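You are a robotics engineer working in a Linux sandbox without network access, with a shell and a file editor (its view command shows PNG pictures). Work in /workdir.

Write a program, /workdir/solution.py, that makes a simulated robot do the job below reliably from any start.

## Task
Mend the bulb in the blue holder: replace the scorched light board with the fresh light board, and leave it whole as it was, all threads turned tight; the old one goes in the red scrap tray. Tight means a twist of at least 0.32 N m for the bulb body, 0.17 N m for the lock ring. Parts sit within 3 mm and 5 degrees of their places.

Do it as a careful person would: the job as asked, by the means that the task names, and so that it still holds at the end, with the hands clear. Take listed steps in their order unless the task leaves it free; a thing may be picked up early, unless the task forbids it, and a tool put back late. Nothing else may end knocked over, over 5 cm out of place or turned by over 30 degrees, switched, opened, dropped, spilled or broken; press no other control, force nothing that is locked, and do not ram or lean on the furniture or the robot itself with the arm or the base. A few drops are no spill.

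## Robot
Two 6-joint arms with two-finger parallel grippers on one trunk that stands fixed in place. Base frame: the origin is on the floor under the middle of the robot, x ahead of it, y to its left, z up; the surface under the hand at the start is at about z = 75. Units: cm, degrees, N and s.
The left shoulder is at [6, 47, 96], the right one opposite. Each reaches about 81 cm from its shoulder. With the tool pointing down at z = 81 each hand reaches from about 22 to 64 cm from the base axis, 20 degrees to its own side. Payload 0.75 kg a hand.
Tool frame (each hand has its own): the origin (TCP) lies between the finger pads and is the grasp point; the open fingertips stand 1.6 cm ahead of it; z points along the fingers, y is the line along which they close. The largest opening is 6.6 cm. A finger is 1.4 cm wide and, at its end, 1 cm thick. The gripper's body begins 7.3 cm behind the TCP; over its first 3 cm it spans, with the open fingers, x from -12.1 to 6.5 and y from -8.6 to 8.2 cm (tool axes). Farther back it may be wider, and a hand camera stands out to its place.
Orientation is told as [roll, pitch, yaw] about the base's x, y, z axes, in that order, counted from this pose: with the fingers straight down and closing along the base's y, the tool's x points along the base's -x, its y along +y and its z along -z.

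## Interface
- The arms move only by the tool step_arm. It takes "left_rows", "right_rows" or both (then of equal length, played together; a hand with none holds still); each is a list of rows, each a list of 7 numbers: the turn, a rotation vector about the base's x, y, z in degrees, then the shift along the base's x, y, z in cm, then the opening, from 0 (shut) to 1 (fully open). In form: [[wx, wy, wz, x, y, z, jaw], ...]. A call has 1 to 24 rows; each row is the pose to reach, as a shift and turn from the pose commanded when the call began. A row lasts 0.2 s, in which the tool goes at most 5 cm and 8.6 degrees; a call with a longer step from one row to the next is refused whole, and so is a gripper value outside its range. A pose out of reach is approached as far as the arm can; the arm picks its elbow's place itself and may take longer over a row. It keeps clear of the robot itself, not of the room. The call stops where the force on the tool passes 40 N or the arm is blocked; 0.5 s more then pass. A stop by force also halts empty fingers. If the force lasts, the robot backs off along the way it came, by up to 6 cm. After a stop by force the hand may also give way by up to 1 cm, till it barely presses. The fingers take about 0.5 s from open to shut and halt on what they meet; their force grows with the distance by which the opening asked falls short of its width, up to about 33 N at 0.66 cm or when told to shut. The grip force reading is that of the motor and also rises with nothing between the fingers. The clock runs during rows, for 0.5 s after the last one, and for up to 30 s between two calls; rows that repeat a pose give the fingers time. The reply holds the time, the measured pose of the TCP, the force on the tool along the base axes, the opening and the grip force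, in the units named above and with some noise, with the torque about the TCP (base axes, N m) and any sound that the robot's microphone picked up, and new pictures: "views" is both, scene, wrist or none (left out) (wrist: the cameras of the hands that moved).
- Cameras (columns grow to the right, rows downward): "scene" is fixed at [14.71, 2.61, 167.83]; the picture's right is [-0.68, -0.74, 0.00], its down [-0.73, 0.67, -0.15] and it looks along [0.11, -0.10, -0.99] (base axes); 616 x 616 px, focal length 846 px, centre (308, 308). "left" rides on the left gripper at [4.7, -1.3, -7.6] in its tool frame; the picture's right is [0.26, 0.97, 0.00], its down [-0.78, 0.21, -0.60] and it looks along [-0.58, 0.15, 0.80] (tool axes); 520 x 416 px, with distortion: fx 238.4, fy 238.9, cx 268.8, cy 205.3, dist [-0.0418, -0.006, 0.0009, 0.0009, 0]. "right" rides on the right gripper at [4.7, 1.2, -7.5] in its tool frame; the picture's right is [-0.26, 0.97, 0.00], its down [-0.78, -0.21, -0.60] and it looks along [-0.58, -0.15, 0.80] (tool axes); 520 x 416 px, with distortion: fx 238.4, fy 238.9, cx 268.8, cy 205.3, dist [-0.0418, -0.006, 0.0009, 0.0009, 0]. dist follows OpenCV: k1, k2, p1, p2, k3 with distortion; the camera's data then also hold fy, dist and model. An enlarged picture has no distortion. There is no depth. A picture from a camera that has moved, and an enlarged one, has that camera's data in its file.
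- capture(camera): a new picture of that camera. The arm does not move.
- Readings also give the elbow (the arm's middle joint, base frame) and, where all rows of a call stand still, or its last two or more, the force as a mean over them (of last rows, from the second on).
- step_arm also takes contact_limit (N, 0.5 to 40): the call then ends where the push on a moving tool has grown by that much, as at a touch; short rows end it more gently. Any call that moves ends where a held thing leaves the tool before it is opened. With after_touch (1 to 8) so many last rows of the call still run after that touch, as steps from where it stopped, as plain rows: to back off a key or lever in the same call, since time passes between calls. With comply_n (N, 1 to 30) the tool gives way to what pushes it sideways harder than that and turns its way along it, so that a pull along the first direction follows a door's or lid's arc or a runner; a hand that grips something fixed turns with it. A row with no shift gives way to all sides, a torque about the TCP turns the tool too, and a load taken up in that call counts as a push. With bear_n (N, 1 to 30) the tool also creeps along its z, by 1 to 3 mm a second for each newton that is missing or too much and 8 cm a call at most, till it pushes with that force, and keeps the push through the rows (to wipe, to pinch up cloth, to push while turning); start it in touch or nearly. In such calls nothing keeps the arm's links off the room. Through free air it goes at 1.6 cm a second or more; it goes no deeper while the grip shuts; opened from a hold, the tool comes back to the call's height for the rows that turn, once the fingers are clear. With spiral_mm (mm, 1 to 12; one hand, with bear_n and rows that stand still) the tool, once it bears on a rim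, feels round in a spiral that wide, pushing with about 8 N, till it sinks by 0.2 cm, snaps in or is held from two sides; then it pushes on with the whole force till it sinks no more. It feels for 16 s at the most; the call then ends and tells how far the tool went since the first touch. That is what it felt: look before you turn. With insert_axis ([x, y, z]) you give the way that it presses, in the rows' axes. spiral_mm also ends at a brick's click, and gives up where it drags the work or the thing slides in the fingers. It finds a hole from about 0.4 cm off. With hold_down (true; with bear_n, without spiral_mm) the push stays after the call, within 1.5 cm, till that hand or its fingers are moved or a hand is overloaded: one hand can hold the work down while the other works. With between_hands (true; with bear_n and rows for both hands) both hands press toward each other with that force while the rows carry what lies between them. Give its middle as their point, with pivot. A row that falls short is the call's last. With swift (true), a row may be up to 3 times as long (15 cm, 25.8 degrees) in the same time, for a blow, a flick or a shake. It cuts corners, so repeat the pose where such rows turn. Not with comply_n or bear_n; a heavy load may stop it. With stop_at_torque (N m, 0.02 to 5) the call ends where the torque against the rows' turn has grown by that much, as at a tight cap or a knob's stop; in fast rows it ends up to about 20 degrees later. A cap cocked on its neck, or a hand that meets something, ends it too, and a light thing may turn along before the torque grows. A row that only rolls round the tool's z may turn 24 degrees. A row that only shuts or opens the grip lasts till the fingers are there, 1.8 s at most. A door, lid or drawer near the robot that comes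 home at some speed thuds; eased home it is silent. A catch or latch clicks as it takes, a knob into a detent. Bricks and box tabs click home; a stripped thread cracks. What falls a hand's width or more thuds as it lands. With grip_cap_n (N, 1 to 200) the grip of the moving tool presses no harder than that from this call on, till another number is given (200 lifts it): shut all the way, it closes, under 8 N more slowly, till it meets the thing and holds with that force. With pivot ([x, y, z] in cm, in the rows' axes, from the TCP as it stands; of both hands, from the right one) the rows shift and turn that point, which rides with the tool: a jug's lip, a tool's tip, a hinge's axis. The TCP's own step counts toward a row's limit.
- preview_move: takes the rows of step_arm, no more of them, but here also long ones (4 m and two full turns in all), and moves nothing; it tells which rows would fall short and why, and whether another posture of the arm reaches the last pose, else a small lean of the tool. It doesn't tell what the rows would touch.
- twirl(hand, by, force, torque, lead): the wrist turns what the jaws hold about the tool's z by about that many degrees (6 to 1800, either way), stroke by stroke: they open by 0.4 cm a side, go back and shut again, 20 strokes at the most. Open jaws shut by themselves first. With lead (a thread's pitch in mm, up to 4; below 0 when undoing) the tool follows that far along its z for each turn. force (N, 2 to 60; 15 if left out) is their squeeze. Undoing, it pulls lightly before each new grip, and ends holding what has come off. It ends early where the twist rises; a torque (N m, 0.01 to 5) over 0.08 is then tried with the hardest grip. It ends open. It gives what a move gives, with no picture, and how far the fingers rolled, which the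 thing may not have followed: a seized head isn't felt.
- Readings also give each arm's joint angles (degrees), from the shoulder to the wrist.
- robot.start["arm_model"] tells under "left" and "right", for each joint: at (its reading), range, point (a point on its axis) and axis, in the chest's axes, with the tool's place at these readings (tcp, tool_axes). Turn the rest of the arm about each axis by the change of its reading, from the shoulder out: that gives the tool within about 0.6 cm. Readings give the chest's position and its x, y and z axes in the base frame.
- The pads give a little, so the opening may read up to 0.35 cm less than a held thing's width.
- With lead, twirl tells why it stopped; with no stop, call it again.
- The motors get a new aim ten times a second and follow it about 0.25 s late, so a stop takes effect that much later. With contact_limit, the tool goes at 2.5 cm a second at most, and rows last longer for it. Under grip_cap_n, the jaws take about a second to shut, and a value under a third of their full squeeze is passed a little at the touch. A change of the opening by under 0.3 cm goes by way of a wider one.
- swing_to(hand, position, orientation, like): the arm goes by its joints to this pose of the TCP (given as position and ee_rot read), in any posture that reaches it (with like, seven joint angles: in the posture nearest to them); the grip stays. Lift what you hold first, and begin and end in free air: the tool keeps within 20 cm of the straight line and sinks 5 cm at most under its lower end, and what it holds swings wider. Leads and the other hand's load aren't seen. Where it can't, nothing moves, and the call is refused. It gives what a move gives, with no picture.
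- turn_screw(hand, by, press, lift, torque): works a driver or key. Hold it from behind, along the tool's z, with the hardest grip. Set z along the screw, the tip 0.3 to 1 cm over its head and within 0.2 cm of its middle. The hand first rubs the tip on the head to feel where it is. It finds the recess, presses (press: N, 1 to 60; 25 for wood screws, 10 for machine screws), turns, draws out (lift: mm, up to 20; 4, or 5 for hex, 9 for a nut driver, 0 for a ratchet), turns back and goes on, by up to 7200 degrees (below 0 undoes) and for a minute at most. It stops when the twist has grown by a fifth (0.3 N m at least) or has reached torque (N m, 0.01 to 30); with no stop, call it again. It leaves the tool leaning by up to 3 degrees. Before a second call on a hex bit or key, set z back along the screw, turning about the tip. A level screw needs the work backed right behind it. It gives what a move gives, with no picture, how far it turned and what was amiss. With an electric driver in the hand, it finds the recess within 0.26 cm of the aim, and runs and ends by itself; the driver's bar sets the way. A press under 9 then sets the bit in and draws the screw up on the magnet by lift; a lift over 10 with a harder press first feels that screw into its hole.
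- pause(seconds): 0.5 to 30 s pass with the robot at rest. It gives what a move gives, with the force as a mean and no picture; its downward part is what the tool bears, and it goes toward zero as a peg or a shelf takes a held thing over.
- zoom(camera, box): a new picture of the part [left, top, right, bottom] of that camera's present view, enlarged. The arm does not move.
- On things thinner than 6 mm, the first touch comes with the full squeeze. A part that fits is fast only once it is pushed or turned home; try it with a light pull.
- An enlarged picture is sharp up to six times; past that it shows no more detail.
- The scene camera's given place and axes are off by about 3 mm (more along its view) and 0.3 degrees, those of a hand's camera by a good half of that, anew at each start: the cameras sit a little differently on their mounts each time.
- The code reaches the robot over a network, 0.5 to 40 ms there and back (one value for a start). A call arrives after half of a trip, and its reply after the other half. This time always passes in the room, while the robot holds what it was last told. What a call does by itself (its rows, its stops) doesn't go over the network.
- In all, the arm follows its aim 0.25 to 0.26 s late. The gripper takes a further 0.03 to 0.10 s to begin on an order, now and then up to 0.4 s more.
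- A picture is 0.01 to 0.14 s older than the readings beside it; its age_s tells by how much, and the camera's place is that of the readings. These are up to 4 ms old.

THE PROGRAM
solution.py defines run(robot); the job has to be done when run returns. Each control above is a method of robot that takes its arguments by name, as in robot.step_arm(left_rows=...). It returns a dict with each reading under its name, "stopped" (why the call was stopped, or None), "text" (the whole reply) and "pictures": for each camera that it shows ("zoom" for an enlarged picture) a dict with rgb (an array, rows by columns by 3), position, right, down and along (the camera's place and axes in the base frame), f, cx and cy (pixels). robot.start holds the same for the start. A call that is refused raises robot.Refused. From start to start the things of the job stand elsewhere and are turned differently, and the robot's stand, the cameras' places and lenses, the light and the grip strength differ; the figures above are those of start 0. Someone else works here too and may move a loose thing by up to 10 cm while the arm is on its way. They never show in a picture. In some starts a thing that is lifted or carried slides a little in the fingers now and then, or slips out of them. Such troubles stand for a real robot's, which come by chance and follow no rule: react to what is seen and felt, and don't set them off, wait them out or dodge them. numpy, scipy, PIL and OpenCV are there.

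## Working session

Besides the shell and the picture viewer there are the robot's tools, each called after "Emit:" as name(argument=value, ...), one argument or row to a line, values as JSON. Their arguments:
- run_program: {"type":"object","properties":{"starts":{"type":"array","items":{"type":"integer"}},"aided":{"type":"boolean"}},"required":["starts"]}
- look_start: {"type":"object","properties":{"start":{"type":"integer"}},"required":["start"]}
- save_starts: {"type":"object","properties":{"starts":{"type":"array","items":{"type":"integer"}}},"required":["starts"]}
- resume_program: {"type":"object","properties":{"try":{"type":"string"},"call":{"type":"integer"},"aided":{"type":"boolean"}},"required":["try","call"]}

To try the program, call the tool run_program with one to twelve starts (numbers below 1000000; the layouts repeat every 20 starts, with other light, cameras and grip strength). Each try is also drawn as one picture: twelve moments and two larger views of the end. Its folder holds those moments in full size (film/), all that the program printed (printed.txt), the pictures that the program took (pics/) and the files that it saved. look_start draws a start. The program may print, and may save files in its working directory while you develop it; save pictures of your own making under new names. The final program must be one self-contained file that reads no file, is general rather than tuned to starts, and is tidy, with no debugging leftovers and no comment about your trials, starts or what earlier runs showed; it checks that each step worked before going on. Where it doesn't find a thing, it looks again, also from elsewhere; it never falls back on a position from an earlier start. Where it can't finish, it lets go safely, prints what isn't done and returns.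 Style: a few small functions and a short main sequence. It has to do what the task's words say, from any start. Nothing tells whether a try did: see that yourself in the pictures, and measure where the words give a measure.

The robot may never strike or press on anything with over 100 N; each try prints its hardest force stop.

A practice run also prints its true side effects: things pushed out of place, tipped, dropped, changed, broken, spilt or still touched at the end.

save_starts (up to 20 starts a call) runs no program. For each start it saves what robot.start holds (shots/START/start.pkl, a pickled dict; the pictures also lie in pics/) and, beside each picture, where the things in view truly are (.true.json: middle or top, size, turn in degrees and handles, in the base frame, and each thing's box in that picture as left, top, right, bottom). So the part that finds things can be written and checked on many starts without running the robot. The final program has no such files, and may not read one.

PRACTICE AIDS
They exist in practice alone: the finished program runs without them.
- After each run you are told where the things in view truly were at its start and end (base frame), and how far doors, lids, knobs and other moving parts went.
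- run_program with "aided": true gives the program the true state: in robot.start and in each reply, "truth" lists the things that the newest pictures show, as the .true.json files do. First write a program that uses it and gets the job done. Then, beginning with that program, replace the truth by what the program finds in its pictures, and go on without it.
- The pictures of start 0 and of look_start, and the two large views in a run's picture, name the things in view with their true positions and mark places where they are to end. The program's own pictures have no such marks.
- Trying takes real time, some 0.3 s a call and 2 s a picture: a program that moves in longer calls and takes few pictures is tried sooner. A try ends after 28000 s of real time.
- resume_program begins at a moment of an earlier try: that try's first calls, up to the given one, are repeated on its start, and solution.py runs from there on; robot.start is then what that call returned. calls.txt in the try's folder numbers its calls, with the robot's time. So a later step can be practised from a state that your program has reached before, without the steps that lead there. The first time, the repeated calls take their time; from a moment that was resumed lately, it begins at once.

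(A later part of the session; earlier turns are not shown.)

```bash
cd /workdir && cat src/p4_arm.py src/p5_bench.py
```

```text
# ---------------------------------------------------------------- the scene camera and the arms

class SceneCamera:
    def __init__(self, robot):
        self.robot, self.lens = robot, View(robot.start["pictures"]["scene"])

    def look(self, points):
        return View(self.robot.zoom(camera="scene", box=zoom_box(self.lens, points))["pictures"]["zoom"])


class Arm:
    """An arm: its kinematics, the friction lag of its joints, the error of its pose reading and its load."""

    def __init__(self, robot, side):
        start, model = robot.start, robot.start["arm_model"][side]
        chest = pose(start["chest position"], np.transpose(start["chest axes"]))
        self.robot, self.side, self.reply = robot, side, start
        self.zero = np.array(model["at"])[JOINTS]
        self.pivots = place(chest, model["point"])[JOINTS]
        self.axes = np.array([chest[:3, :3] @ model["axis"][j] / length(model["axis"][j]) for j in JOINTS])
        self.home = chest @ pose(model["tcp"], Rotation.from_matrix(np.transpose(model["tool_axes"])).as_matrix())
        self.shoulder, elbow, wrist = self.pivots[[1, 2, 4]]
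        self.reach = length(elbow - self.shoulder) + length(wrist - elbow) - 1.0
        self.wrist = place(np.linalg.inv(self.home), wrist)
        self.lens = View(start["pictures"][side])
        self.mount = np.linalg.inv(self.home) @ self.lens.camera
        self.aim, self.adrift = FINGERS_DOWN, True       # the commanded tool axes; whether they are only guessed
        self.lag, self.error, self.jaw = np.zeros(6), np.zeros(6), 1.0
        self.load, self.held, self.sounds, self.calibrated = None, None, "", False

    def sense(self, name):
        return np.array(self.reply[f"{self.side}_{name}"])

    @property
    def reading(self):
        axes = Rotation.from_euler("xyz", self.sense("ee_rot"), degrees=True).as_matrix()
        return pose(self.sense("position"), axes @ FINGERS_DOWN)

    @property
    def tool(self):
        """Where the tool truly is, as far as is known."""
        return nudge(self.reading, self.error)

    @property
    def width(self):
        return float(self.sense("gripper_width"))

    @property
    def twist(self):
        """The tool's yaw from the arm's own plane, which the last joint sets."""
        return self.sense("joint angles")[-1] * np.sign(self.axes[-1, 2])

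    @property
    def joints(self):
        """The joint readings, refined by the finer pose reading."""
        angles = self.sense("joint angles")[JOINTS]
        tool, jacobian = self.forward(angles)
        weights = np.repeat([3.0, 1.0], 3)
        system = np.vstack([jacobian * weights[:, None], np.eye(6)])
        return angles + np.linalg.lstsq(system, np.r_[gap(tool, self.reading) * weights, np.zeros(6)], rcond=None)[0]

    def forward(self, angles):
        """The tool's pose as it would be read at these joint angles, and the Jacobian."""
        chain, axes, pivots = np.eye(4), [], []
        for axis, pivot, angle in zip(self.axes, self.pivots, angles - self.zero):
            axes.append(chain[:3, :3] @ axis)
            pivots.append(place(chain, pivot))
            spin = turn(axis * angle)
            chain = chain @ pose(pivot - spin @ pivot, spin)
        tool = chain @ self.home
        return tool, np.vstack([np.radians(np.cross(axes, tool[:3, 3] - pivots).T), np.transpose(axes)])

    def inverse(self, reading, angles):
        for _ in range(12):
            tool, jacobian = self.forward(angles)
            miss = gap(tool, reading)
            if length(miss) < 0.002:
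                break
            step = np.linalg.solve(jacobian.T @ jacobian + 1e-5 * np.eye(6), jacobian.T @ miss)
            angles = angles + step / max(1.0, np.abs(step).max() / 15)
            angles[2] = max(angles[2], 14.0)
        return angles

    def bearing(self, point):
        return np.degrees(np.arctan2(point[1] - self.shoulder[1], point[0] - self.shoulder[0]))

    def over(self, point, twist):
        return upright(point, self.bearing(point) + twist)

    def within_reach(self, goal, pivot=0.0):
        """The pose, leaning no more than it must about the point so far ahead of the TCP."""
        ahead = lift(pivot)
        axis = turn((0, 0, self.bearing(goal[:3, 3]))) @ (0, -1, 0)
        for lean in np.arange(0, 45, 0.5):
            leaning = nudge(goal @ ahead, np.r_[0, 0, 0, axis * lean]) @ np.linalg.inv(ahead)
            if length(place(nudge(leaning, -self.error), self.wrist) - self.shoulder) < self.reach:
                break
        return leaning

    def stretch(self, points, height):
        """About how many degrees the tool must lean to reach points (x, y); below 0 there is reach to spare."""
        wrists = np.asarray(points)[..., :2] - self.shoulder[:2] + place(nudge(upright((0, 0, 0), 0), -self.error),
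                                                                         self.wrist)[:2]
        rise = height - self.wrist[2] - self.shoulder[2]
        return np.degrees((np.linalg.norm(wrists, axis=-1) - np.sqrt(self.reach ** 2 - rise ** 2)) / -self.wrist[2])

    def friction(self, angles):
        """How far each joint trails its command through friction, and how far it sags, in degrees."""
        lever = -np.degrees(self.forward(angles)[1][2, 1])
        return np.array([0.14, 0.017 * lever, 0.36, 0.16, 0.21, 0.2]), np.array([0, 0.024 * lever, 0.4, 0, 0, 0])

    def command(self, angles, lag):
        """The commanded pose at which the joints rest at these angles; lag is in shares of their friction."""
        trail, sag = self.friction(angles)
        return self.forward(angles + lag * trail - sag)[0]

    def shoulder_lag(self):
        """The lag of the joint that bears the arm, which shows in the force reading."""
        tool, jacobian = self.forward(self.joints)
        sweep = np.degrees(jacobian[:3, 1]) + np.cross(jacobian[3:, 1], tool[:3, :3] @ self.wrist)
        torque = sweep @ self.sense("ft_force") + 100 * jacobian[3:, 1] @ self.sense("moment")
        return np.clip((torque / sweep[2] + 1.0) / 3.1, -1.2, 1.2)

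    def play(self, steps, **options):
        """Send rows, given as steps from the commanded pose; a knock or a lost load is a mishap."""
        rows = [[float(v) for v in (*step[3:], *step[:3], self.jaw)] for step in steps]
        self.reply = self.robot.step_arm(**{self.side + "_rows": rows}, **options)
        stopped, part = self.reply["stopped"] or "", self.load
        self.sounds += self.reply.get("heard") or ""
        self.aim = turn(steps[-1][3:]) @ self.aim
        if stopped or "out of reach" in self.reply["text"]:
            if "measured" in stopped:
                self.lag = np.divide(*self.friction(self.joints)[::-1])
            self.aim, self.adrift = self.command(self.joints, self.lag)[:3, :3], True
        self.lag[1] = self.shoulder_lag()
        if part and ("left the tool" in stopped or abs(self.width - part.width) > 0.45):
            self.open(part.opening)
            raise Mishap(f"the {part.name} isn't in the fingers")
        if stopped and "stop_at_torque" not in options:
            raise Mishap(f"the {self.side} hand met something")

    def shift(self, step, pace=2.5):
        """Move by a step in a straight line, pace cm a row, taking up each joint's lag on the way."""
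        step = np.r_[step, np.zeros(6 - len(step))]
        count = int(np.clip(np.ceil(max(length(step[:3]) / pace, length(step[3:]) / 5)), 1, 23))
        first = angles = turned = self.joints
        origin, base = self.forward(first)[0], self.command(first, self.lag)
        lag, way, steps = self.lag, np.zeros(6), []
        for share in np.arange(1, count + 1) / count:
            angles = self.inverse(nudge(origin, step * share), angles)
            contrary = (angles[1] - turned[1]) * step[2] > 0
            going = np.abs(angles - turned) > (0.03, 0.3 if contrary else 0.05, 0.08, 0.1, 0.1, 0.3)
            way = np.where(going, np.sign(angles - turned), way)
            lag = np.where(going & (way * lag < 0.6), way, lag)
            turned = np.where(going, angles, turned)
            steps.append(gap(base, self.command(angles, lag)))
        self.lag = lag
        self.play([steps[0] / 2] * (length(steps[0][:3]) > 3.5) + steps)
        last = self.joints
        moved = np.abs(last - first) > (0.1, 0.2, 0.25, 0.3, 0.35, 0.3)
        way = np.where(np.abs(last - first) < 3, np.sign(last - first), way)
        self.lag = np.where(moved, way, np.clip(lag + (angles - last) / self.friction(last)[0], -2, 2))
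        self.lag[1] = self.shoulder_lag()

    def anchor(self, goal):
        """Command a nearby pose outright, so that the commanded axes are known exactly again."""
        angles = Rotation.from_matrix(goal[:3, :3] @ FINGERS_DOWN).as_euler("xyz", degrees=True)
        self.reply = self.robot.swing_to(hand=self.side, position=goal[:3, 3].tolist(), orientation=angles.tolist(),
                                         like=self.sense("joint angles").tolist())
        self.aim, self.adrift = goal[:3, :3], False

    def way_to(self, goal):
        return gap(self.reading, nudge(self.within_reach(goal), -self.error))

    def swivel(self, miss):
        """The step that makes up a sideways miss with the wrist, whose joints are the finest."""
        side = np.r_[miss[:2], 0] * min(1.0, 0.3 / (length(miss[:2]) + 1e-9))
        return np.r_[side, np.degrees(np.cross(self.tool[:3, 2], side) / length(self.wrist))]

    def move(self, goal, pace=2.5):
        self.shift(self.way_to(goal), pace)

    def settle(self, goal, within=0.1, pace=2.0):
        """Move to a pose and correct until the tool rests within so many cm of it, sideways; it backs off a touch."""
        for attempt in range(24):
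            miss, slack = self.way_to(goal), 1 + attempt / 12
            if self.sense("ft_force")[2] > 8:
                self.shift((0, 0, 0.3))
            elif (length(miss[:2]) > 0.3 + within or abs(miss[2]) > (0.1 + within) * slack
                  or length(miss[3:]) > (1.2 + 4 * within) * slack):
                self.shift(miss * (1 if length(miss[:3]) > 0.5 else 0.75), pace)
            elif length(miss[:2]) > within * slack:
                self.shift(0.8 * self.swivel(miss))
            else:
                return

    def roll(self, angle, rise=0.0, pace=20.0, **options):
        """Turn the last joint alone, clockwise as seen from behind the hand."""
        count = int(np.clip(np.ceil(abs(angle) / pace), 1, 24))
        self.lag[5] = -np.sign(angle * self.axes[-1, 2])
        self.play([np.r_[0, 0, rise, self.aim[:, 2] * angle] * (k + 1) / count for k in range(count)], **options)

    def travel(self, goal, height):
        """Go to a pose by way of a height that is clear of everything."""
        if self.tool[2, 3] < height - 0.7:
            self.move(lift(height - self.tool[2, 3]) @ self.tool)
        spin = self.twist - wrap(heading(goal) - self.bearing(goal[:3, 3]))
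        if abs(spin) > 25:
            self.roll(spin)
        self.move(lift(max(0.0, height - goal[2, 3])) @ goal)
        if goal[2, 3] < height - 0.7:
            self.move(goal)

    def lower(self, goal, force=12.0, until=None):
        """Go down to a pose in short steps; tells whether the tool got there before that force or sound came."""
        self.sounds = ""
        for _ in range(50):
            miss, push = self.way_to(goal), self.sense("ft_force")[2]
            if miss[2] > -0.08:
                return True
            if push > force or until and until in self.sounds:
                break
            steer = 0.7 * self.swivel(miss) * (push < 5 and length(miss[:2]) > 0.05)
            self.shift(steer + (0, 0, np.clip(miss[2] / 3, -0.5, -0.14), 0, 0, 0))
        return False

    def pull(self, force):
        """Pull the load gently upward; tells whether it came along before that force was reached."""
        start = self.tool[2, 3]
        for _ in range(30):
            self.shift((0, 0, 0.18))
            if self.tool[2, 3] > start + 0.7 or -self.sense("ft_force")[2] > force:
                break
        return self.tool[2, 3] > start + 0.7

    def ease(self, force):
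        """Take back what the tool pushes or pulls with beyond about this force."""
        push = self.sense("ft_force")[2]
        if abs(push) > force + 3:
            self.play([np.r_[0, 0, np.sign(push) * min((abs(push) - force) / STIFFNESS, 0.9), 0, 0, 0]])

    def open(self, width=FULL_OPEN):
        """Set the fingers' opening, first easing the force on the load so that the tool doesn't jump."""
        gripping, self.load = self.load, None
        if gripping:
            self.ease(3)
        self.jaw = width / FULL_OPEN
        if abs(self.width - width) > 0.15:
            self.play([np.zeros(6)] * 2)

    def grip(self, part, point, force=20):
        """Shut the fingers on a part that stands at this point."""
        self.jaw, self.load, self.held = 0.0, part, part.in_hand
        self.play([np.zeros(6)] * 2, grip_cap_n=force)
        offset = gap(part.in_hand, np.linalg.inv(self.tool) @ standing(point, heading(self.tool)))
        self.held = nudge(part.in_hand, offset * (1, 0, 1, 0, 1, 0))

    def look(self, points, past_load=True):
        """An enlarged picture of these points from the hand's camera, placed where it truly is."""
        self.lens.camera = self.tool @ self.mount
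        view = View(self.robot.zoom(camera=self.side, box=zoom_box(self.lens, points))["pictures"]["zoom"])
        view.camera = self.mount
        carried = [place(self.held, self.load.points * 1.08)] if self.load and past_load else []
        view.blind = view.mask(fingers(self.width) + carried)
        view.camera = self.tool @ self.mount
        return view

    def check_load(self):
        """See how the load now sits in the fingers, along which it may have slid."""
        view = self.look(around(self.tool @ self.held, 4.0), past_load=False)
        view.camera = self.mount
        fits = [fit(view, self.load.model, lift(slide) @ self.held, (0.2, 0.06, 0.2, 1, 3, 0.01), 0.6, self.load.rough)
                for slide in (0, 0.45, 0.9)]
        held, shares = max(fits, key=lambda found: found[1][-1] - 0.02 * length(gap(self.held, found[0])[3:]))
        if shares[-1] > 0.55:
            self.held = held

    def carrying(self, frame):
        """The tool's pose that brings the load to a frame."""
        return frame @ np.linalg.inv(self.held)


# ---------------------------------------------------------------- the bench

class Bench:
    """The arms and cameras, and what is known of the things on the bench."""

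    SIZE = (22, 36)          # how far from the holder things are sought, in x and y

    def __init__(self, robot):
        self.scene, self.arms = SceneCamera(robot), [Arm(robot, "left"), Arm(robot, "right")]
        self.holder, self.worker, self.busy, self.scrapped = None, None, list(self.arms), False
        self.places, self.clutter, self.top = {}, np.zeros((0, 2)), BULB_TOP

    def other(self, arm):
        return self.arms[arm is self.arms[0]]

    def rest(self, arm):
        if arm in self.busy:
            goal = arm.over((27, np.sign(arm.shoulder[1]) * 41, 102), 0)
            arm.travel(goal, self.top + 4)
            if arm.adrift:
                arm.anchor(goal)
            self.busy.remove(arm)

    def go(self, arm, goal):
        """Take one arm to a pose, over the bulb, with the other out of its way."""
        self.rest(self.other(arm))
        if arm.adrift:
            self.rest(arm)
        self.busy = [arm]
        arm.travel(goal, self.top + 4)

    def eyes(self):
        """The cameras that overlook the bench, one viewpoint after another."""
        loaded = [arm for arm in self.arms if arm.load]
        if not loaded:
            for arm in self.arms:
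                self.rest(arm)
            if self.holder is not None:
                self.clutter = not_mat(self.scene.look(self.area()), self.holder, self.SIZE)
        yield self.scene
        x, y = (38, 0) if self.holder is None else self.holder[:2, 3]
        for arm in loaded or self.arms:
            for twist in (0, 120, -120):
                self.go(arm, arm.over((x - 3, y + np.sign(arm.shoulder[1]) * 12, TABLE + 21), twist))
                yield arm

    def area(self):
        return sheet(self.holder[:2, 3], self.SIZE, TABLE, 4).reshape(-1, 3)

    def find_holder(self):
        for eye in self.eyes():
            grid = sheet((40, 0), (24, 32), RIM + 1.6)
            for point in round_things(eye.look(grid.reshape(-1, 3)), grid):
                view = eye.look(place(pose(point), block((-7, 7), (-7, 7), (-11, 3))))
                guesses = [standing((*point[:2], RIM), yaw) for yaw in (0, 30, -30)]
                frame, shares = best(fit(view, WHOLE_BULB[::2], guess, (2, 2, 0.3, 1, 1, 15), 1.5) for guess in guesses)
                if min(shares) > 0.55:
                    self.holder = standing((*frame[:2, 3], RIM), heading(frame))
                    self.places = {part: self.seat(part) for part in (DOME, RING, OLD)}
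                    return
        raise Trouble("the bulb in its holder is nowhere to be seen")

    def seat(self, part, yaw=0.0, rise=0.0):
        return standing(self.holder[:3, 3] + (0, 0, part.seat + rise), yaw)

    def where(self, part):
        """Where a part is: in a hand, else as last seen, else as a search finds it."""
        for arm in self.arms:
            if arm.load is part:
                return arm.tool @ arm.held
        if part not in self.places:
            self.places[part] = self.search(part)
        return self.places[part]

    def fitted(self, part):
        """Whether a part is in its seat on the bulb, or so nearly that it may be fast."""
        return length(gap(self.seat(part), self.where(part))[:3]) < 0.55

    def search(self, part):
        """Look for a part on the bench, away from the things that are known, and on the bulb."""
        known = [self.holder] + [frame for other, frame in self.places.items() if other is not TRAY]
        for eye in self.eyes():
            view = eye.look(self.area())
            for guess in candidates(view, part, self.holder[:2, 3], self.SIZE):
                if part is not TRAY and any(in_line(view, guess, frame) for frame in known):
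                    continue
                frame = recognise(eye.look(around(guess, 8 if part is TRAY else 5)), part, guess)
                if frame is not None:
                    return frame
            frame = self.on_bulb(part) if eye is self.scene and self.worker and part is not TRAY else None
            if frame is not None:
                return frame
        raise Trouble(f"the {part.name} is nowhere to be seen")

    def on_bulb(self, part):
        """Look at the bulb from just above: the pose of the part on it, or None if it isn't there."""
        arm = self.worker
        self.go(arm, arm.over((*self.holder[:2, 3], self.top + 4), np.clip(arm.twist, -150, 150)))
        arm.open()
        self.realign(arm)
        view, model = arm.look(around(self.seat(part))), RING_TOP if part is RING else part.model
        frame, shares = best(fit(view, model, self.seat(part, 0, rise), (0.2, 0.2, 0.2, 1.5, 1.5, 0.01),
                                 0.3 + rise / 2, part.rough) for rise in (0, 0.4, 0.8))
        return frame if min(shares) > 0.45 + 4 * part.rough else None

    def spy(self, arm, part):
        """Look from close by at a part where it was last seen, and give its pose."""
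        guess = self.places.pop(part)
        frame = locate(arm.look(around(guess, 8 if part is TRAY else 4.8)), part, guess)
        if frame is None:
            raise Mishap(f"the {part.name} isn't where it was")
        self.places[part] = frame
        return frame

    def realign(self, arm):
        """Refine an arm's error by a look at the holder's foot from just over the bulb."""
        view = arm.look(around(self.holder, 5))
        view.blind |= view.mask([place(self.holder, lathe(*BODY, (2.95, 1.5)))])
        frame, shares = fit(view, BASE, self.holder, (0.3, 0.3, 0.1, 0.3, 0.3, 1), 0.6)
        if min(shares) > 0.6:
            arm.error[:2] -= gap(self.holder, frame)[:2]

    def clear_of(self, point):
        """The clutter without what stands at this point."""
        return self.clutter[np.linalg.norm(self.clutter - point[:2], axis=1) > 3.9]

    def best_yaw(self, arm, part, point):
        """The yaw at which the hand, at a part on the bench, keeps clearest of all else."""
        clutter = cKDTree(self.clear_of(point))
        tips = block((-0.7, 0.7), np.outer((-1, 1), part.opening / 2 + np.array([0.8, 1.8])).ravel(), (TIP,))

        def merit(twist):
            tool = arm.within_reach(arm.over(point + (0, 0, part.grasp), twist))
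            hand = place(tool, HAND)
            beside = np.linalg.norm(hand[:, :2] - self.holder[:2, 3], axis=1) - 3
            room = min(np.maximum(beside, hand[:, 2] - self.top).min(), hand[:, 0].min() - CHEST)
            ends = place(tool, tips)
            room = min(room, 2) + min(clutter.query(ends[:, :2])[0].min(), 1.5)
            return room - 0.5 * np.ptp(ends[:, 2]) - 0.002 * abs(twist - arm.twist)

        return arm.bearing(point) + max(range(-150, 151, 10), key=merit)

    def free_spot(self, arms):
        """A bare place on the mat near the holder that these arms reach."""
        spots = sheet(self.holder[:2, 3], (9, 20), TABLE, 0.5).reshape(-1, 3)
        room = cKDTree(self.clutter).query(spots[:, :2])[0]
        distance = np.linalg.norm(spots[:, :2] - self.holder[:2, 3], axis=1)
        stretch = np.max([arm.stretch(spots, TABLE + 2) for arm in arms], axis=0)
        merit = (np.minimum(room, 4.3) - 0.12 * np.maximum(stretch + 4, 0) - 0.01 * stretch - 0.04 * distance
                 - 0.5 * np.maximum(11 - distance, 0) - 0.5 * np.maximum(CHEST + 10 - spots[:, 0], 0))
        merit[(room < 3.1) | (stretch > MAX_LEAN)] = -np.inf
        if np.isinf(merit.max()):
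            raise Trouble("there is no room on the mat to put a part down")
        return spots[merit.argmax()]


# ---------------------------------------------------------------- calibrating the arms on the bulb

def calibrate(bench, arm):
    """Find the error of an arm's pose reading and its camera's true place; tells whether it saw the bulb enough."""
    holder, mount, readings, cameras = bench.holder, arm.mount, [], []

    def misfit(errors):
        misses = [gap(nudge(reading, errors[:6]) @ nudge(mount, errors[6:]), camera) / np.repeat((0.03, 0.12), 3)
                  for reading, camera in zip(readings, cameras)]
        return np.r_[np.concatenate(misses), errors[6:] / 0.25]

    for twist in (0, 0, 140, 70, -70, -140):
        goal = arm.within_reach(arm.over(holder[:3, 3] + (0, 0, 8.5 if readings else 11), twist), 9)
        bench.go(arm, goal)
        view = arm.look(place(holder, np.r_[block((-6, 6), (-6, 6), (-8,)), lathe((4.2, 0), (3.7, 3))]))
        frame = holder if readings else fit(view, WHOLE_BULB[::2], holder, (1, 1, 0.7, 4, 4, 3), 3.5)[0]
        frame, shares = fit(view, WHOLE_BULB, frame, (0.5, 0.5, 0.4, 2, 2, 2), 0.8)
        if min(shares[0], shares[2]) > 0.6:
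            readings.append(arm.reading)
            cameras.append(holder @ np.linalg.inv(frame) @ view.camera)
            errors = least_squares(misfit, np.r_[arm.error, np.zeros(6)], loss="soft_l1").x
            arm.error, arm.mount = errors[:6], nudge(mount, errors[6:])
    return len(readings) >= 3


def feel_height(bench, arm):
    """Touch the top of the dome with shut fingers, to learn the camera's height over their tips."""
    touch = arm.over((*bench.holder[:2, 3], BULB_TOP + TIP), 0)
    bench.go(arm, lift(2.4) @ touch)
    arm.open(0)
    arm.settle(lift(1.8) @ touch, 0.25)
    if not arm.lower(lift(-0.7) @ touch, 10) and abs(arm.tool[2, 3] - touch[2, 3]) < 0.7:
        excess = arm.tool[2, 3] - touch[2, 3]
        arm.error[2] -= excess
        arm.mount[2, 3] -= excess
    arm.move(lift(2.4) @ touch)


# ---------------------------------------------------------------- taking parts up and putting them down

def fetch(bench, arm, part):
    """Pick up a part that lies loose, looking at it again on the way down."""
    frame = bench.where(part)
    yaw = bench.best_yaw(arm, part, frame[:3, 3])

    def grasp(height):
        return upright(frame[:3, 3] + (0, 0, part.grasp + height), yaw)

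    arm.open(part.opening)
    bench.go(arm, grasp(7))
    for height in (7, 2.4):
        arm.settle(grasp(height), 0.06 * height + 0.05)
        frame = bench.spy(arm, part)
    del bench.places[part]
    arm.settle(grasp(2.4), 0.15)
    if not arm.lower(grasp(0), 10) and arm.tool[2, 3] > grasp(0.6)[2, 3]:
        raise Mishap(f"the fingers don't get round the {part.name}")
    arm.grip(part, frame[:3, 3])
    bench.clutter = bench.clear_of(frame[:3, 3])
    arm.move(grasp(3), 1)


def take_hold(bench, arm, part, twist, force=20):
    """Grip a part that sits on the bulb, with the hand's axis on the bulb's and the fingertips clear of the rim."""
    point = bench.seat(part)[:3, 3]
    grasp = arm.over(point + (0, 0, part.grasp + 0.4 * (part is RING)), twist)
    arm.open(part.opening)
    bench.go(arm, lift(bench.top + 4 - grasp[2, 3]) @ grasp)
    arm.settle(lift(2) @ grasp, 0.15)
    bench.realign(arm)
    if not arm.lower(lift(0.05) @ grasp, 10):
        raise Mishap(f"the fingers don't get round the {part.name}")
    arm.settle(grasp, 0.08, 1)
    bench.places.pop(part, None)
    arm.grip(part, point, force)


def unscrew(bench, arm):
    """Turn the ring back under a light pull, stroke by stroke, until it comes off; tells whether it did."""
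    for _ in range(7):
        take_hold(bench, arm, RING, -160, 30)
        if arm.pull(4):
            return True
        arm.ease(6)
        arm.roll(-20, pace=4)
        arm.roll(-300, PITCH * 0.8, 15)
        if arm.pull(9):
            return True
    return False


def take_off(bench, arm, part):
    """Take a part off the bulb."""
    if part is not RING:
        take_hold(bench, arm, part, 0)
    if not (unscrew(bench, arm) if part is RING else arm.pull(25)):
        raise Mishap(f"the {part.name} doesn't come off")
    arm.move(lift(POST_TOP + 4 - arm.tool[2, 3]) @ arm.tool, 1)


def set_down(bench, arm, point, yaw):
    """Lower the load until it rests on a point, and let go."""
    part = arm.load
    arm.check_load()
    goal = arm.carrying(standing(point, yaw))
    arm.settle(lift(4.6) @ goal, 0.3)
    arm.lower(lift(-0.8) @ goal, 7)
    if bench.where(part)[2, 3] > point[2] + 0.8 + 0.05 * tilt(bench.where(part)):
        raise Mishap(f"something lies where the {part.name} is to go")
    bench.places[part] = pose((*bench.where(part)[:2, 3], point[2]))
    arm.open(part.opening)
    arm.move(lift(4) @ arm.tool, 1)


def park(bench, arm, arms):
    """Put an arm's load down on the mat, within reach of these arms."""
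    spot = bench.free_spot(arms)
    yaw = bench.best_yaw(arm, arm.load, spot)
    bench.clutter = np.vstack([bench.clutter, (spot + lathe((1.5, 0), (3, 0)))[:, :2]])
    bench.go(arm, arm.carrying(standing(spot + (0, 0, 5.5), yaw)))
    set_down(bench, arm, spot, yaw)


def strain(bench, arm, part):
    """How far an arm must lean to get at a part; one that isn't calibrated counts as out of reach."""
    point = bench.where(part)[:3, 3]
    return max(arm.stretch(point, point[2] + 2.5), 0 if arm.calibrated else 2 * MAX_LEAN)


def pick_up(bench, arm, part):
    """Get a part into this hand, by way of the other one if it lies too far off."""
    def grab(hand):
        (take_off if bench.fitted(part) else fetch)(bench, hand, part)

    other = bench.other(arm)
    if not (arm.load or other.load) and strain(bench, arm, part) > max(strain(bench, other, part), EASY_LEAN):
        grab(other)
    if other.load:
        park(bench, other, bench.arms)
    if not arm.load:
        grab(arm)
```

```bash
cd /workdir && cat src/p6_job.py; cat dev/mk.sh dev/ed.py
```

```text
# ---------------------------------------------------------------- the steps of the job

def prepare(bench):
    """Find the things, choose the arm that works on the bulb and calibrate both."""
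    bench.find_holder()
    fresh = bench.where(FRESH)
    bench.where(TRAY)
    for arm in bench.arms:
        arm.calibrated = arm.calibrated or calibrate(bench, arm)
    worker = min(bench.arms, key=lambda arm: max(arm.stretch(bench.holder[:2, 3], RIM + 4), -3)
                 + 0.5 * (arm.stretch(fresh[:2, 3], TABLE + 2) > 0))
    if not worker.calibrated:
        raise Mishap("the hand's camera doesn't make out the bulb")
    feel_height(bench, worker)
    bench.worker = worker


def put_aside(bench, part):
    """Take a part off the bulb and lay it on the mat."""
    if bench.worker.load or bench.where(part)[2, 3] > RIM - 2:
        pick_up(bench, bench.worker, part)
        bench.top = POST_TOP
        park(bench, bench.worker, [bench.worker])


def in_tray(bench):
    offset = place(np.linalg.inv(bench.where(TRAY)), bench.where(OLD)[:3, 3])
    return abs(offset[0]) < 3 and abs(offset[1]) < 2 and not any(arm.load for arm in bench.arms)


def scrap(bench):
    """Take the scorched board out and lay it in the tray; if it has fallen in, it is laid down properly once."""
    if in_tray(bench):
        if bench.scrapped:
            return
        bench.scrapped = True
    arm = min(bench.arms, key=lambda hand: (max(strain(bench, hand, TRAY), MAX_LEAN), not hand.load,
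                                            strain(bench, hand, OLD), hand is not bench.worker))
    pick_up(bench, arm, OLD)
    point = bench.where(TRAY)[:3, 3]
    yaw = bench.best_yaw(arm, OLD, point)
    bench.go(arm, arm.carrying(standing(point + (0, 0, 10), yaw)))
    set_down(bench, arm, (*bench.spy(arm, TRAY)[:2, 3], TABLE + TRAY_FLOOR), yaw)
    bench.scrapped = True
    bench.spy(arm, OLD)
    if not in_tray(bench):
        raise Mishap("the scorched board isn't in the tray")


def offer(bench, part, twist):
    """Bring a part to just over its seat on the bulb; gives the tool's pose at which it would sit there."""
    arm = bench.worker
    pick_up(bench, arm, part)
    yaw = arm.bearing(bench.holder[:3, 3]) + twist
    bench.go(arm, arm.carrying(bench.seat(part, yaw, POST_TOP + 1.9 - RIM - part.seat)))
    for height, within in ((2.2, 0.15), (1.0, 0.07)):
        arm.check_load()
        bench.realign(arm)
        arm.settle(arm.carrying(bench.seat(part, yaw, height - part.seat)), within, 1)
    return arm.carrying(bench.seat(part, yaw))


def check_seat(bench, part):
    """Let go of a part and see that it sits home."""
    bench.worker.open(part.opening)
    frame = bench.on_bulb(part)
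    if frame is not None:
        bench.places[part] = frame
    if frame is None or not bench.fitted(part) or tilt(frame) > 5 or "pop" in bench.worker.sounds.split("snap")[-1]:
        raise Mishap(f"the {part.name} doesn't sit right")


def press_in(bench, part):
    """Press a part on to the bulb till it snaps home."""
    arm = bench.worker
    home = offer(bench, part, 0)
    bench.top = BULB_TOP if part is DOME else POST_TOP
    arm.lower(lift(-0.5) @ home, 18, "snap")
    if "snap" not in arm.sounds:
        arm.shift((0, 0, 1.5), 0.5)
        raise Mishap(f"the {part.name} doesn't snap home")
    check_seat(bench, part)


def tighten(bench, arm):
    """Turn the ring on until the twist is reached; tells whether it ran down its thread and got tight."""
    turned, whole = 0.0, 360 * THREAD / PITCH
    for _ in range(7):
        take_hold(bench, arm, RING, 160, 200)
        arm.shift((0, 0, -0.1))
        turned += arm.twist
        run = min(300, whole - 110 - turned + arm.twist)
        if run > 20:
            arm.roll(run, -PITCH * run / 360, 12, stop_at_torque=0.35)
        for _ in range(110):
            if arm.sense("moment")[2] > TIGHT:
                return turned - arm.twist > 0.7 * whole
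            if arm.twist < -160:
                break
            arm.roll(8 if arm.sense("moment")[2] < 0.2 else 2.5)
        turned -= arm.twist
    return False


def screw_on(bench):
    """Start the ring on its thread and turn it tight."""
    arm = bench.worker
    home = offer(bench, RING, 150)
    arm.lower(lift(-0.2) @ home, 8)
    arm.roll(30, -0.05, 6)
    if not tighten(bench, arm):
        raise Mishap("the lock ring doesn't go on tight")
    check_seat(bench, RING)


def check_scrap(bench):
    """See from above that the scorched board still lies in the tray, and put it there if not."""
    for part in (OLD, TRAY):
        bench.places.pop(part, None)
    scrap(bench)


def recover(bench):
    """After a mishap, let go of what may be fast on the bulb, and rise."""
    for arm in bench.busy:
        if arm.load and bench.fitted(arm.load):
            arm.open(arm.load.opening)
        if arm.tool[2, 3] < bench.top + 3:
            arm.shift((0, 0, 2), 1)


def let_go(bench):
    """Put down whatever is held and take both hands clear."""
    for arm in bench.arms:
        if arm.load and bench.fitted(arm.load):
            arm.open(arm.load.opening)
        elif arm.load:
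            park(bench, arm, [arm])
    for arm in bench.arms:
        bench.rest(arm)


def attempt(bench, step, *parts):
    """Do a step, again after each mishap; gives the reason if it can't be done."""
    reason = None
    for _ in range(TRIES):
        try:
            if reason:
                recover(bench)
            return step(bench, *parts)
        except (Mishap, bench.scene.robot.Refused) as mishap:
            reason = str(mishap)
        except Trouble as trouble:
            return str(trouble)
    return reason


STEPS = [("find the things", prepare),
         ("pull the dome off", put_aside, DOME),
         ("unscrew the lock ring", put_aside, RING),
         ("take the scorched board to the scrap tray", scrap),
         ("press the fresh board in", press_in, FRESH),
         ("screw the lock ring tight", screw_on),
         ("press the dome on", press_in, DOME),
         ("see that the scorched board still lies in the tray", check_scrap)]


def run(robot):
    bench = Bench(robot)
    for number, (_, *step) in enumerate(STEPS):
        reason = attempt(bench, *step)
        if reason:
            print(f"Stopped: {reason}. Not done: {'; '.join(name for name, *_ in STEPS[number:])}.")
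            break
    reason = attempt(bench, let_go)
    if reason:
        print(f"The hands aren't clear: {reason}.")
cd /workdir; cat src/p*.py > final.py; cat final.py dev/hooks.py > solution.py; python3 -c "import ast;ast.parse(open('solution.py').read())"
def sub(path, a, b):
    s=open(path).read(); assert s.count(a)==1,(path,a,s.count(a)); open(path,'w').write(s.replace(a,b))
def between(path,a,b,new):
    s=open(path).read(); i=s.index(a); j=s.index(b,i); open(path,'w').write(s[:i]+new+s[j:])
G,C,V,A,B,J,H=['/workdir/'+p for p in 'src/p1_geom.py src/p2_const.py src/p3_vision.py src/p4_arm.py src/p5_bench.py src/p6_job.py dev/hooks.py'.split()]
```

```bash
cd /workdir && sh dev/mk.sh && cat dev/hooks.py && cat dev/stats.py && grep -c drop solution.py; ls runs | tail -30
```

```text
# ======== DEV HOOKS
import pickle, sys, traceback
np.set_printoptions(precision=2, suppress=True, linewidth=200, legacy='1.25')
LOG=[]; G={'depth':0,'t':0,'n':0,'truth':{}}
OUT=open('log.txt','w')
def say(*a): print('%3d %5.0f '%(G['n'],G['t'])+' '*G['depth']+' '.join(str(x) for x in a),file=OUT,flush=True)
def short(x):
    if isinstance(x,np.ndarray) and x.shape==(4,4): return '%s t%.1f'%(x[:3,3],tilt(x))
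    if isinstance(x,Part): return x.name
    if isinstance(x,Arm): return x.side
    if isinstance(x,(float,np.floating)): return '%.2f'%x
    if isinstance(x,(Bench,View,SceneCamera)): return ''
    if isinstance(x,(list,tuple)): return '['+' '.join(short(y) for y in x)+']'
    return str(x)
def truth(part):
    k={'dome':'milky dome','lock ring':'lock ring','scorched board':'scorched light board','fresh board':'fresh light board','scrap tray':'red scrap tray'}[part.name]
    t=G['truth'].get(k); h={'dome':2.1,'lock ring':.7,'scrap tray':1.1}.get(part.name,1.08)
    return '' if not t else 'TRUE %s t%s y%s (%d)'%(np.array(t['centre'])-(0,0,h),t['tilt'],t['yaw'],t['n']-G['n'])
def state(a): return 'tool %s tw%.0f F%s Mz%.2f w%.2f'%(short(a.tool),a.twist,a.sense('ft_force'),a.sense('moment')[2],a.width)
def trace(owner,name,after=None,enter=True):
    f=owner[name] if isinstance(owner,dict) else getattr(owner,name)
    def g(*a,**k):
        if enter: say('>',name,*[short(x) for x in a]); G['depth']+=1
        try: r=f(*a,**k)
        finally: G['depth']-=enter
        if after or r is not None: say('<',name,*([] if enter else [short(x) for x in a[:2]]),'=',short(r),after(r,*a,**k) if after else '')
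        return r
    owner.__setitem__(name,g) if isinstance(owner,dict) else setattr(owner,name,g)
class Spy:
    def __init__(s,r): s.r=r; s.start=r.start; s.Refused=r.Refused
    def __getattr__(s,n):
        def f(**k):
            try: r=getattr(s.r,n)(**k)
            except s.Refused as e: say('REFUSED',n,e); raise
            G['n']+=1; G['t']=r.get('t',G['t'])
            for t in r.get('truth',[]):
                if 'centre' in t: G['truth'][t['name']]=dict(t,n=G['n'])
            if r.get('heard'): say('HEARD',r['heard'])
            if r.get('stopped'): say('STOP',r['stopped'][:95])
            if 'short' in r['text']: say('TEXT',[l for l in r['text'].split('\n') if 'short' in l][0][:200])
            return r
        return f
_fit=fit
def fit(view,model,guess,spread,reach,rough=0.):
    f,s=_fit(view,model,guess,spread,reach,rough); G['shares']=np.array(s); G['fit']=f
    who=sys._getframe(1).f_code.co_name
    LOG.append(dict(n=G['n'],who=who,png=cv2.imencode('.png',view.rgb)[1] if not LOG or LOG[-1]['n']!=G['n'] else None,blind=np.packbits(view.blind),camera=view.camera.copy(),focal=view.focal,centre=view.centre,guess=guess,spread=spread,reach=reach,fit=f,shares=s,
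        model=next((p.name for p in (DOME,RING,FRESH,TRAY) if p.model is model),'ringtop' if model is RING_TOP else 'bulb%d'%len(model)),shapes=model,truth={k:v for k,v in G['truth'].items() if v['n']==G['n']}))
    if who=='calibrate' and min(s)<.7: say('cal fit',gap(guess,f),np.array(s))
    return f,s
D=globals()
for n in 'take_off scrap press_in screw_on park fetch set_down tighten recover'.split():
    if n in D: trace(D,n)
STEPS=[(n,D[f.__name__],*r) for n,f,*r in STEPS]
def _mi(s,m): Exception.__init__(s,m); say('MISHAP',m); print(G['n'],m)
Mishap.__init__=_mi
trace(D,'calibrate',lambda r,b,a:'error %s mount %s'%(a.error,gap(np.linalg.inv(a.home)@View(a.robot.start['pictures'][a.side]).camera,a.mount)),False)
trace(Bench,'realign',lambda r,b,a:'%s %s'%(gap(b.holder,G['fit'])[:3],G['shares']),False)
_best=best
def best(fits):
    f,s=_best(fits); G['shares']=np.array(s); G['fit']=f; return f,s
_grip=Arm.grip
def grip(a,*x):
    t=a.tool; r=_grip(a,*x); g=gap(t,a.tool)
    if length(g[:3])>.15: say('grip moved',g)
    return r
Arm.grip=grip
_open=Arm.open
def open_(a,*x):
    t=a.tool; r=_open(a,*x); g=gap(t,a.tool)
    if length(g[:3])>.2: say('open moved',g)
    return r
Arm.open=open_
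trace(D,'feel_height',lambda r,b,a:'error %s'%a.error,False)
trace(D,'locate',lambda r,v,p,g:'%s %s %s'%('' if r is not None else short(G['fit']),G['shares'],truth(p)),False)
trace(Bench,'on_bulb',lambda r,b,p:'fit %s %s %s'%(gap(b.seat(p,0),G['fit']),G['shares'],truth(p)),False)
trace(D,'take_hold',lambda r,b,a,p,*x,**k:state(a)+' '+truth(p),False)
trace(Bench,'find_holder',lambda r,b:short(b.holder)+' yaw %.1f'%heading(b.holder),False)
trace(Bench,'search')
trace(Bench,'free_spot',lambda r,b,arms:'room %.1f stretch %s'%(cKDTree(b.clutter).query(r[:2])[0],[round(float(a.stretch(r,77)),1) for a in arms]),False)
trace(Arm,'check_load',lambda r,a:'held %s %s -> %s %s'%(gap(a.load.in_hand,a.held),[round(e['shares'][-1],2) for e in LOG[-3:]],short(a.tool@a.held),truth(a.load)),False)
def stepped(name):
    f=getattr(Arm,name)
    def g(a,*x):
        G['steps']=[]; r=f(a,*x); say(name,short(x),r,len(G['steps']),' '.join(G['steps'][-7:]),'|',state(a),truth(a.load) if a.load else ''); return r
    setattr(Arm,name,g)
stepped('lower'); stepped('pull')
_shift=Arm.shift
def shift(a,step,pace=2.5):
    r=_shift(a,step,pace)
    if G.get('goal') is not None: m=a.way_to(G['goal']); G['miss'].append('(%.0f %.0f %.0f|%.1f)'%(*(100*m[:3]),length(m[3:])))
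    G.setdefault('steps',[]).append('%.2f:%.0f'%(a.tool[2,3]%10,a.sense('ft_force')[2]))
    return r
Arm.shift=shift
_settle=Arm.settle
def settle(a,goal,within=.1,pace=2.):
    G['miss']=[]; G['goal']=goal
    try: _settle(a,goal,within,pace)
    finally: G['goal']=None
    if len(G['miss'])>VERB: say('settle',within,' '.join(G['miss']))
Arm.settle=settle
VERB=3
_play=Arm.play
TR=open('trace.txt','w')
def play(a,steps,**o):
    try: return _play(a,steps,**o)
    finally: print(G['n'],a.side[0],sys._getframe(1).f_code.co_name,len(steps),'step',steps[-1],'tool',a.tool[:3,3],'q',a.joints,'lag',a.lag,'F',a.sense('ft_force'),'w',a.width,file=TR); TR.flush()
Arm.play=play
_roll=Arm.roll
def roll(a,angle,*x,**o):
    t=a.tool; r=_roll(a,angle,*x,**o)
    if a.load is RING and a.tool[2,3]<87.5 and (abs(angle)>25 or a.sense('moment')[2]>.3): say('roll %.0f'%angle,state(a),truth(RING),'' if G['truth'].get('bulb body',{}).get('yaw',-90)==-90 else 'BODY %s'%G['truth']['bulb body']['yaw'])
    elif not a.load and a.tool[2,3]<87.5 and length(gap(t,a.tool)[:3])>.25: say('rollback moved',gap(t,a.tool)[:3])
    return r
Arm.roll=roll
_run=run
def run(robot):
    try: _run(Spy(robot))
    except Exception: traceback.print_exc(file=OUT); print('CRASH',repr(sys.exc_info()[1]))
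    pickle.dump(LOG,open('log.pkl','wb'))
    say('END')
import sys,glob,re
for d in sorted(sum((glob.glob(f'/workdir/runs/{p}*/log.txt') for p in sys.argv[1:]),[])):
    L=[re.sub(r' +',' ',l.strip()).replace('[ ','[').replace(' ]',']') for l in open(d)]
    out=[]
    for i,l in enumerate(L):
        if 'snap]' in l: m=re.search(r'(True|False) (\d+).*F\[\S+ \S+ (\S+)\]',l); out.append('snap n%s F%s'%(m[2],m[3]))
        if '< tighten' in l:
            p=[x for x in L[:i] if ' roll ' in x][-1]; out.append('tight %s %s'%(re.search(r'tw\S+',p)[0],re.search(r'Mz\S+',p)[0]))
        if 'check_load' in l:
            h=[float(x) for x in re.search(r'held \[(.*?)\]',l)[1].split()]
            if abs(h[2])>.45 or abs(h[0])>.3 or abs(h[4])>4: out.append('held@%s(%.1f %.1f %.0f)'%(l.split()[0],h[0],h[2],h[4]))
        if 'MISHAP' in l: out.append('\n   '+(L[i-1][:130] if 'locate' in L[i-1] or 'on_bulb' in L[i-1] else l)+'\n   ')
        if 'BODY' in l and not any('BODY' in o for o in out): out.append(l[l.index('BODY'):])
        if ('TEXT' in l and not any('TEXT' in o for o in out[-1:])) or 'STOP' in l or 'REFUS' in l: out.append(l[:70])
    print(d.split('/')[-2],'strokes',sum('take_hold' in l for l in L),'|',' | '.join(out))
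0
041_start220
041_start228
041_start248
041_start254
041_start264
041_start270
041_start271
041_start273
041_start281
041_start286
042_start300
042_start301
042_start302
042_start304
042_start305
042_start306
042_start308
042_start309
043_start300
043_start301
043_start304
043_start306
043_start309
043_start312
044_start301
044_start309
044_start311
044_start315
044_start317
044_start319
```

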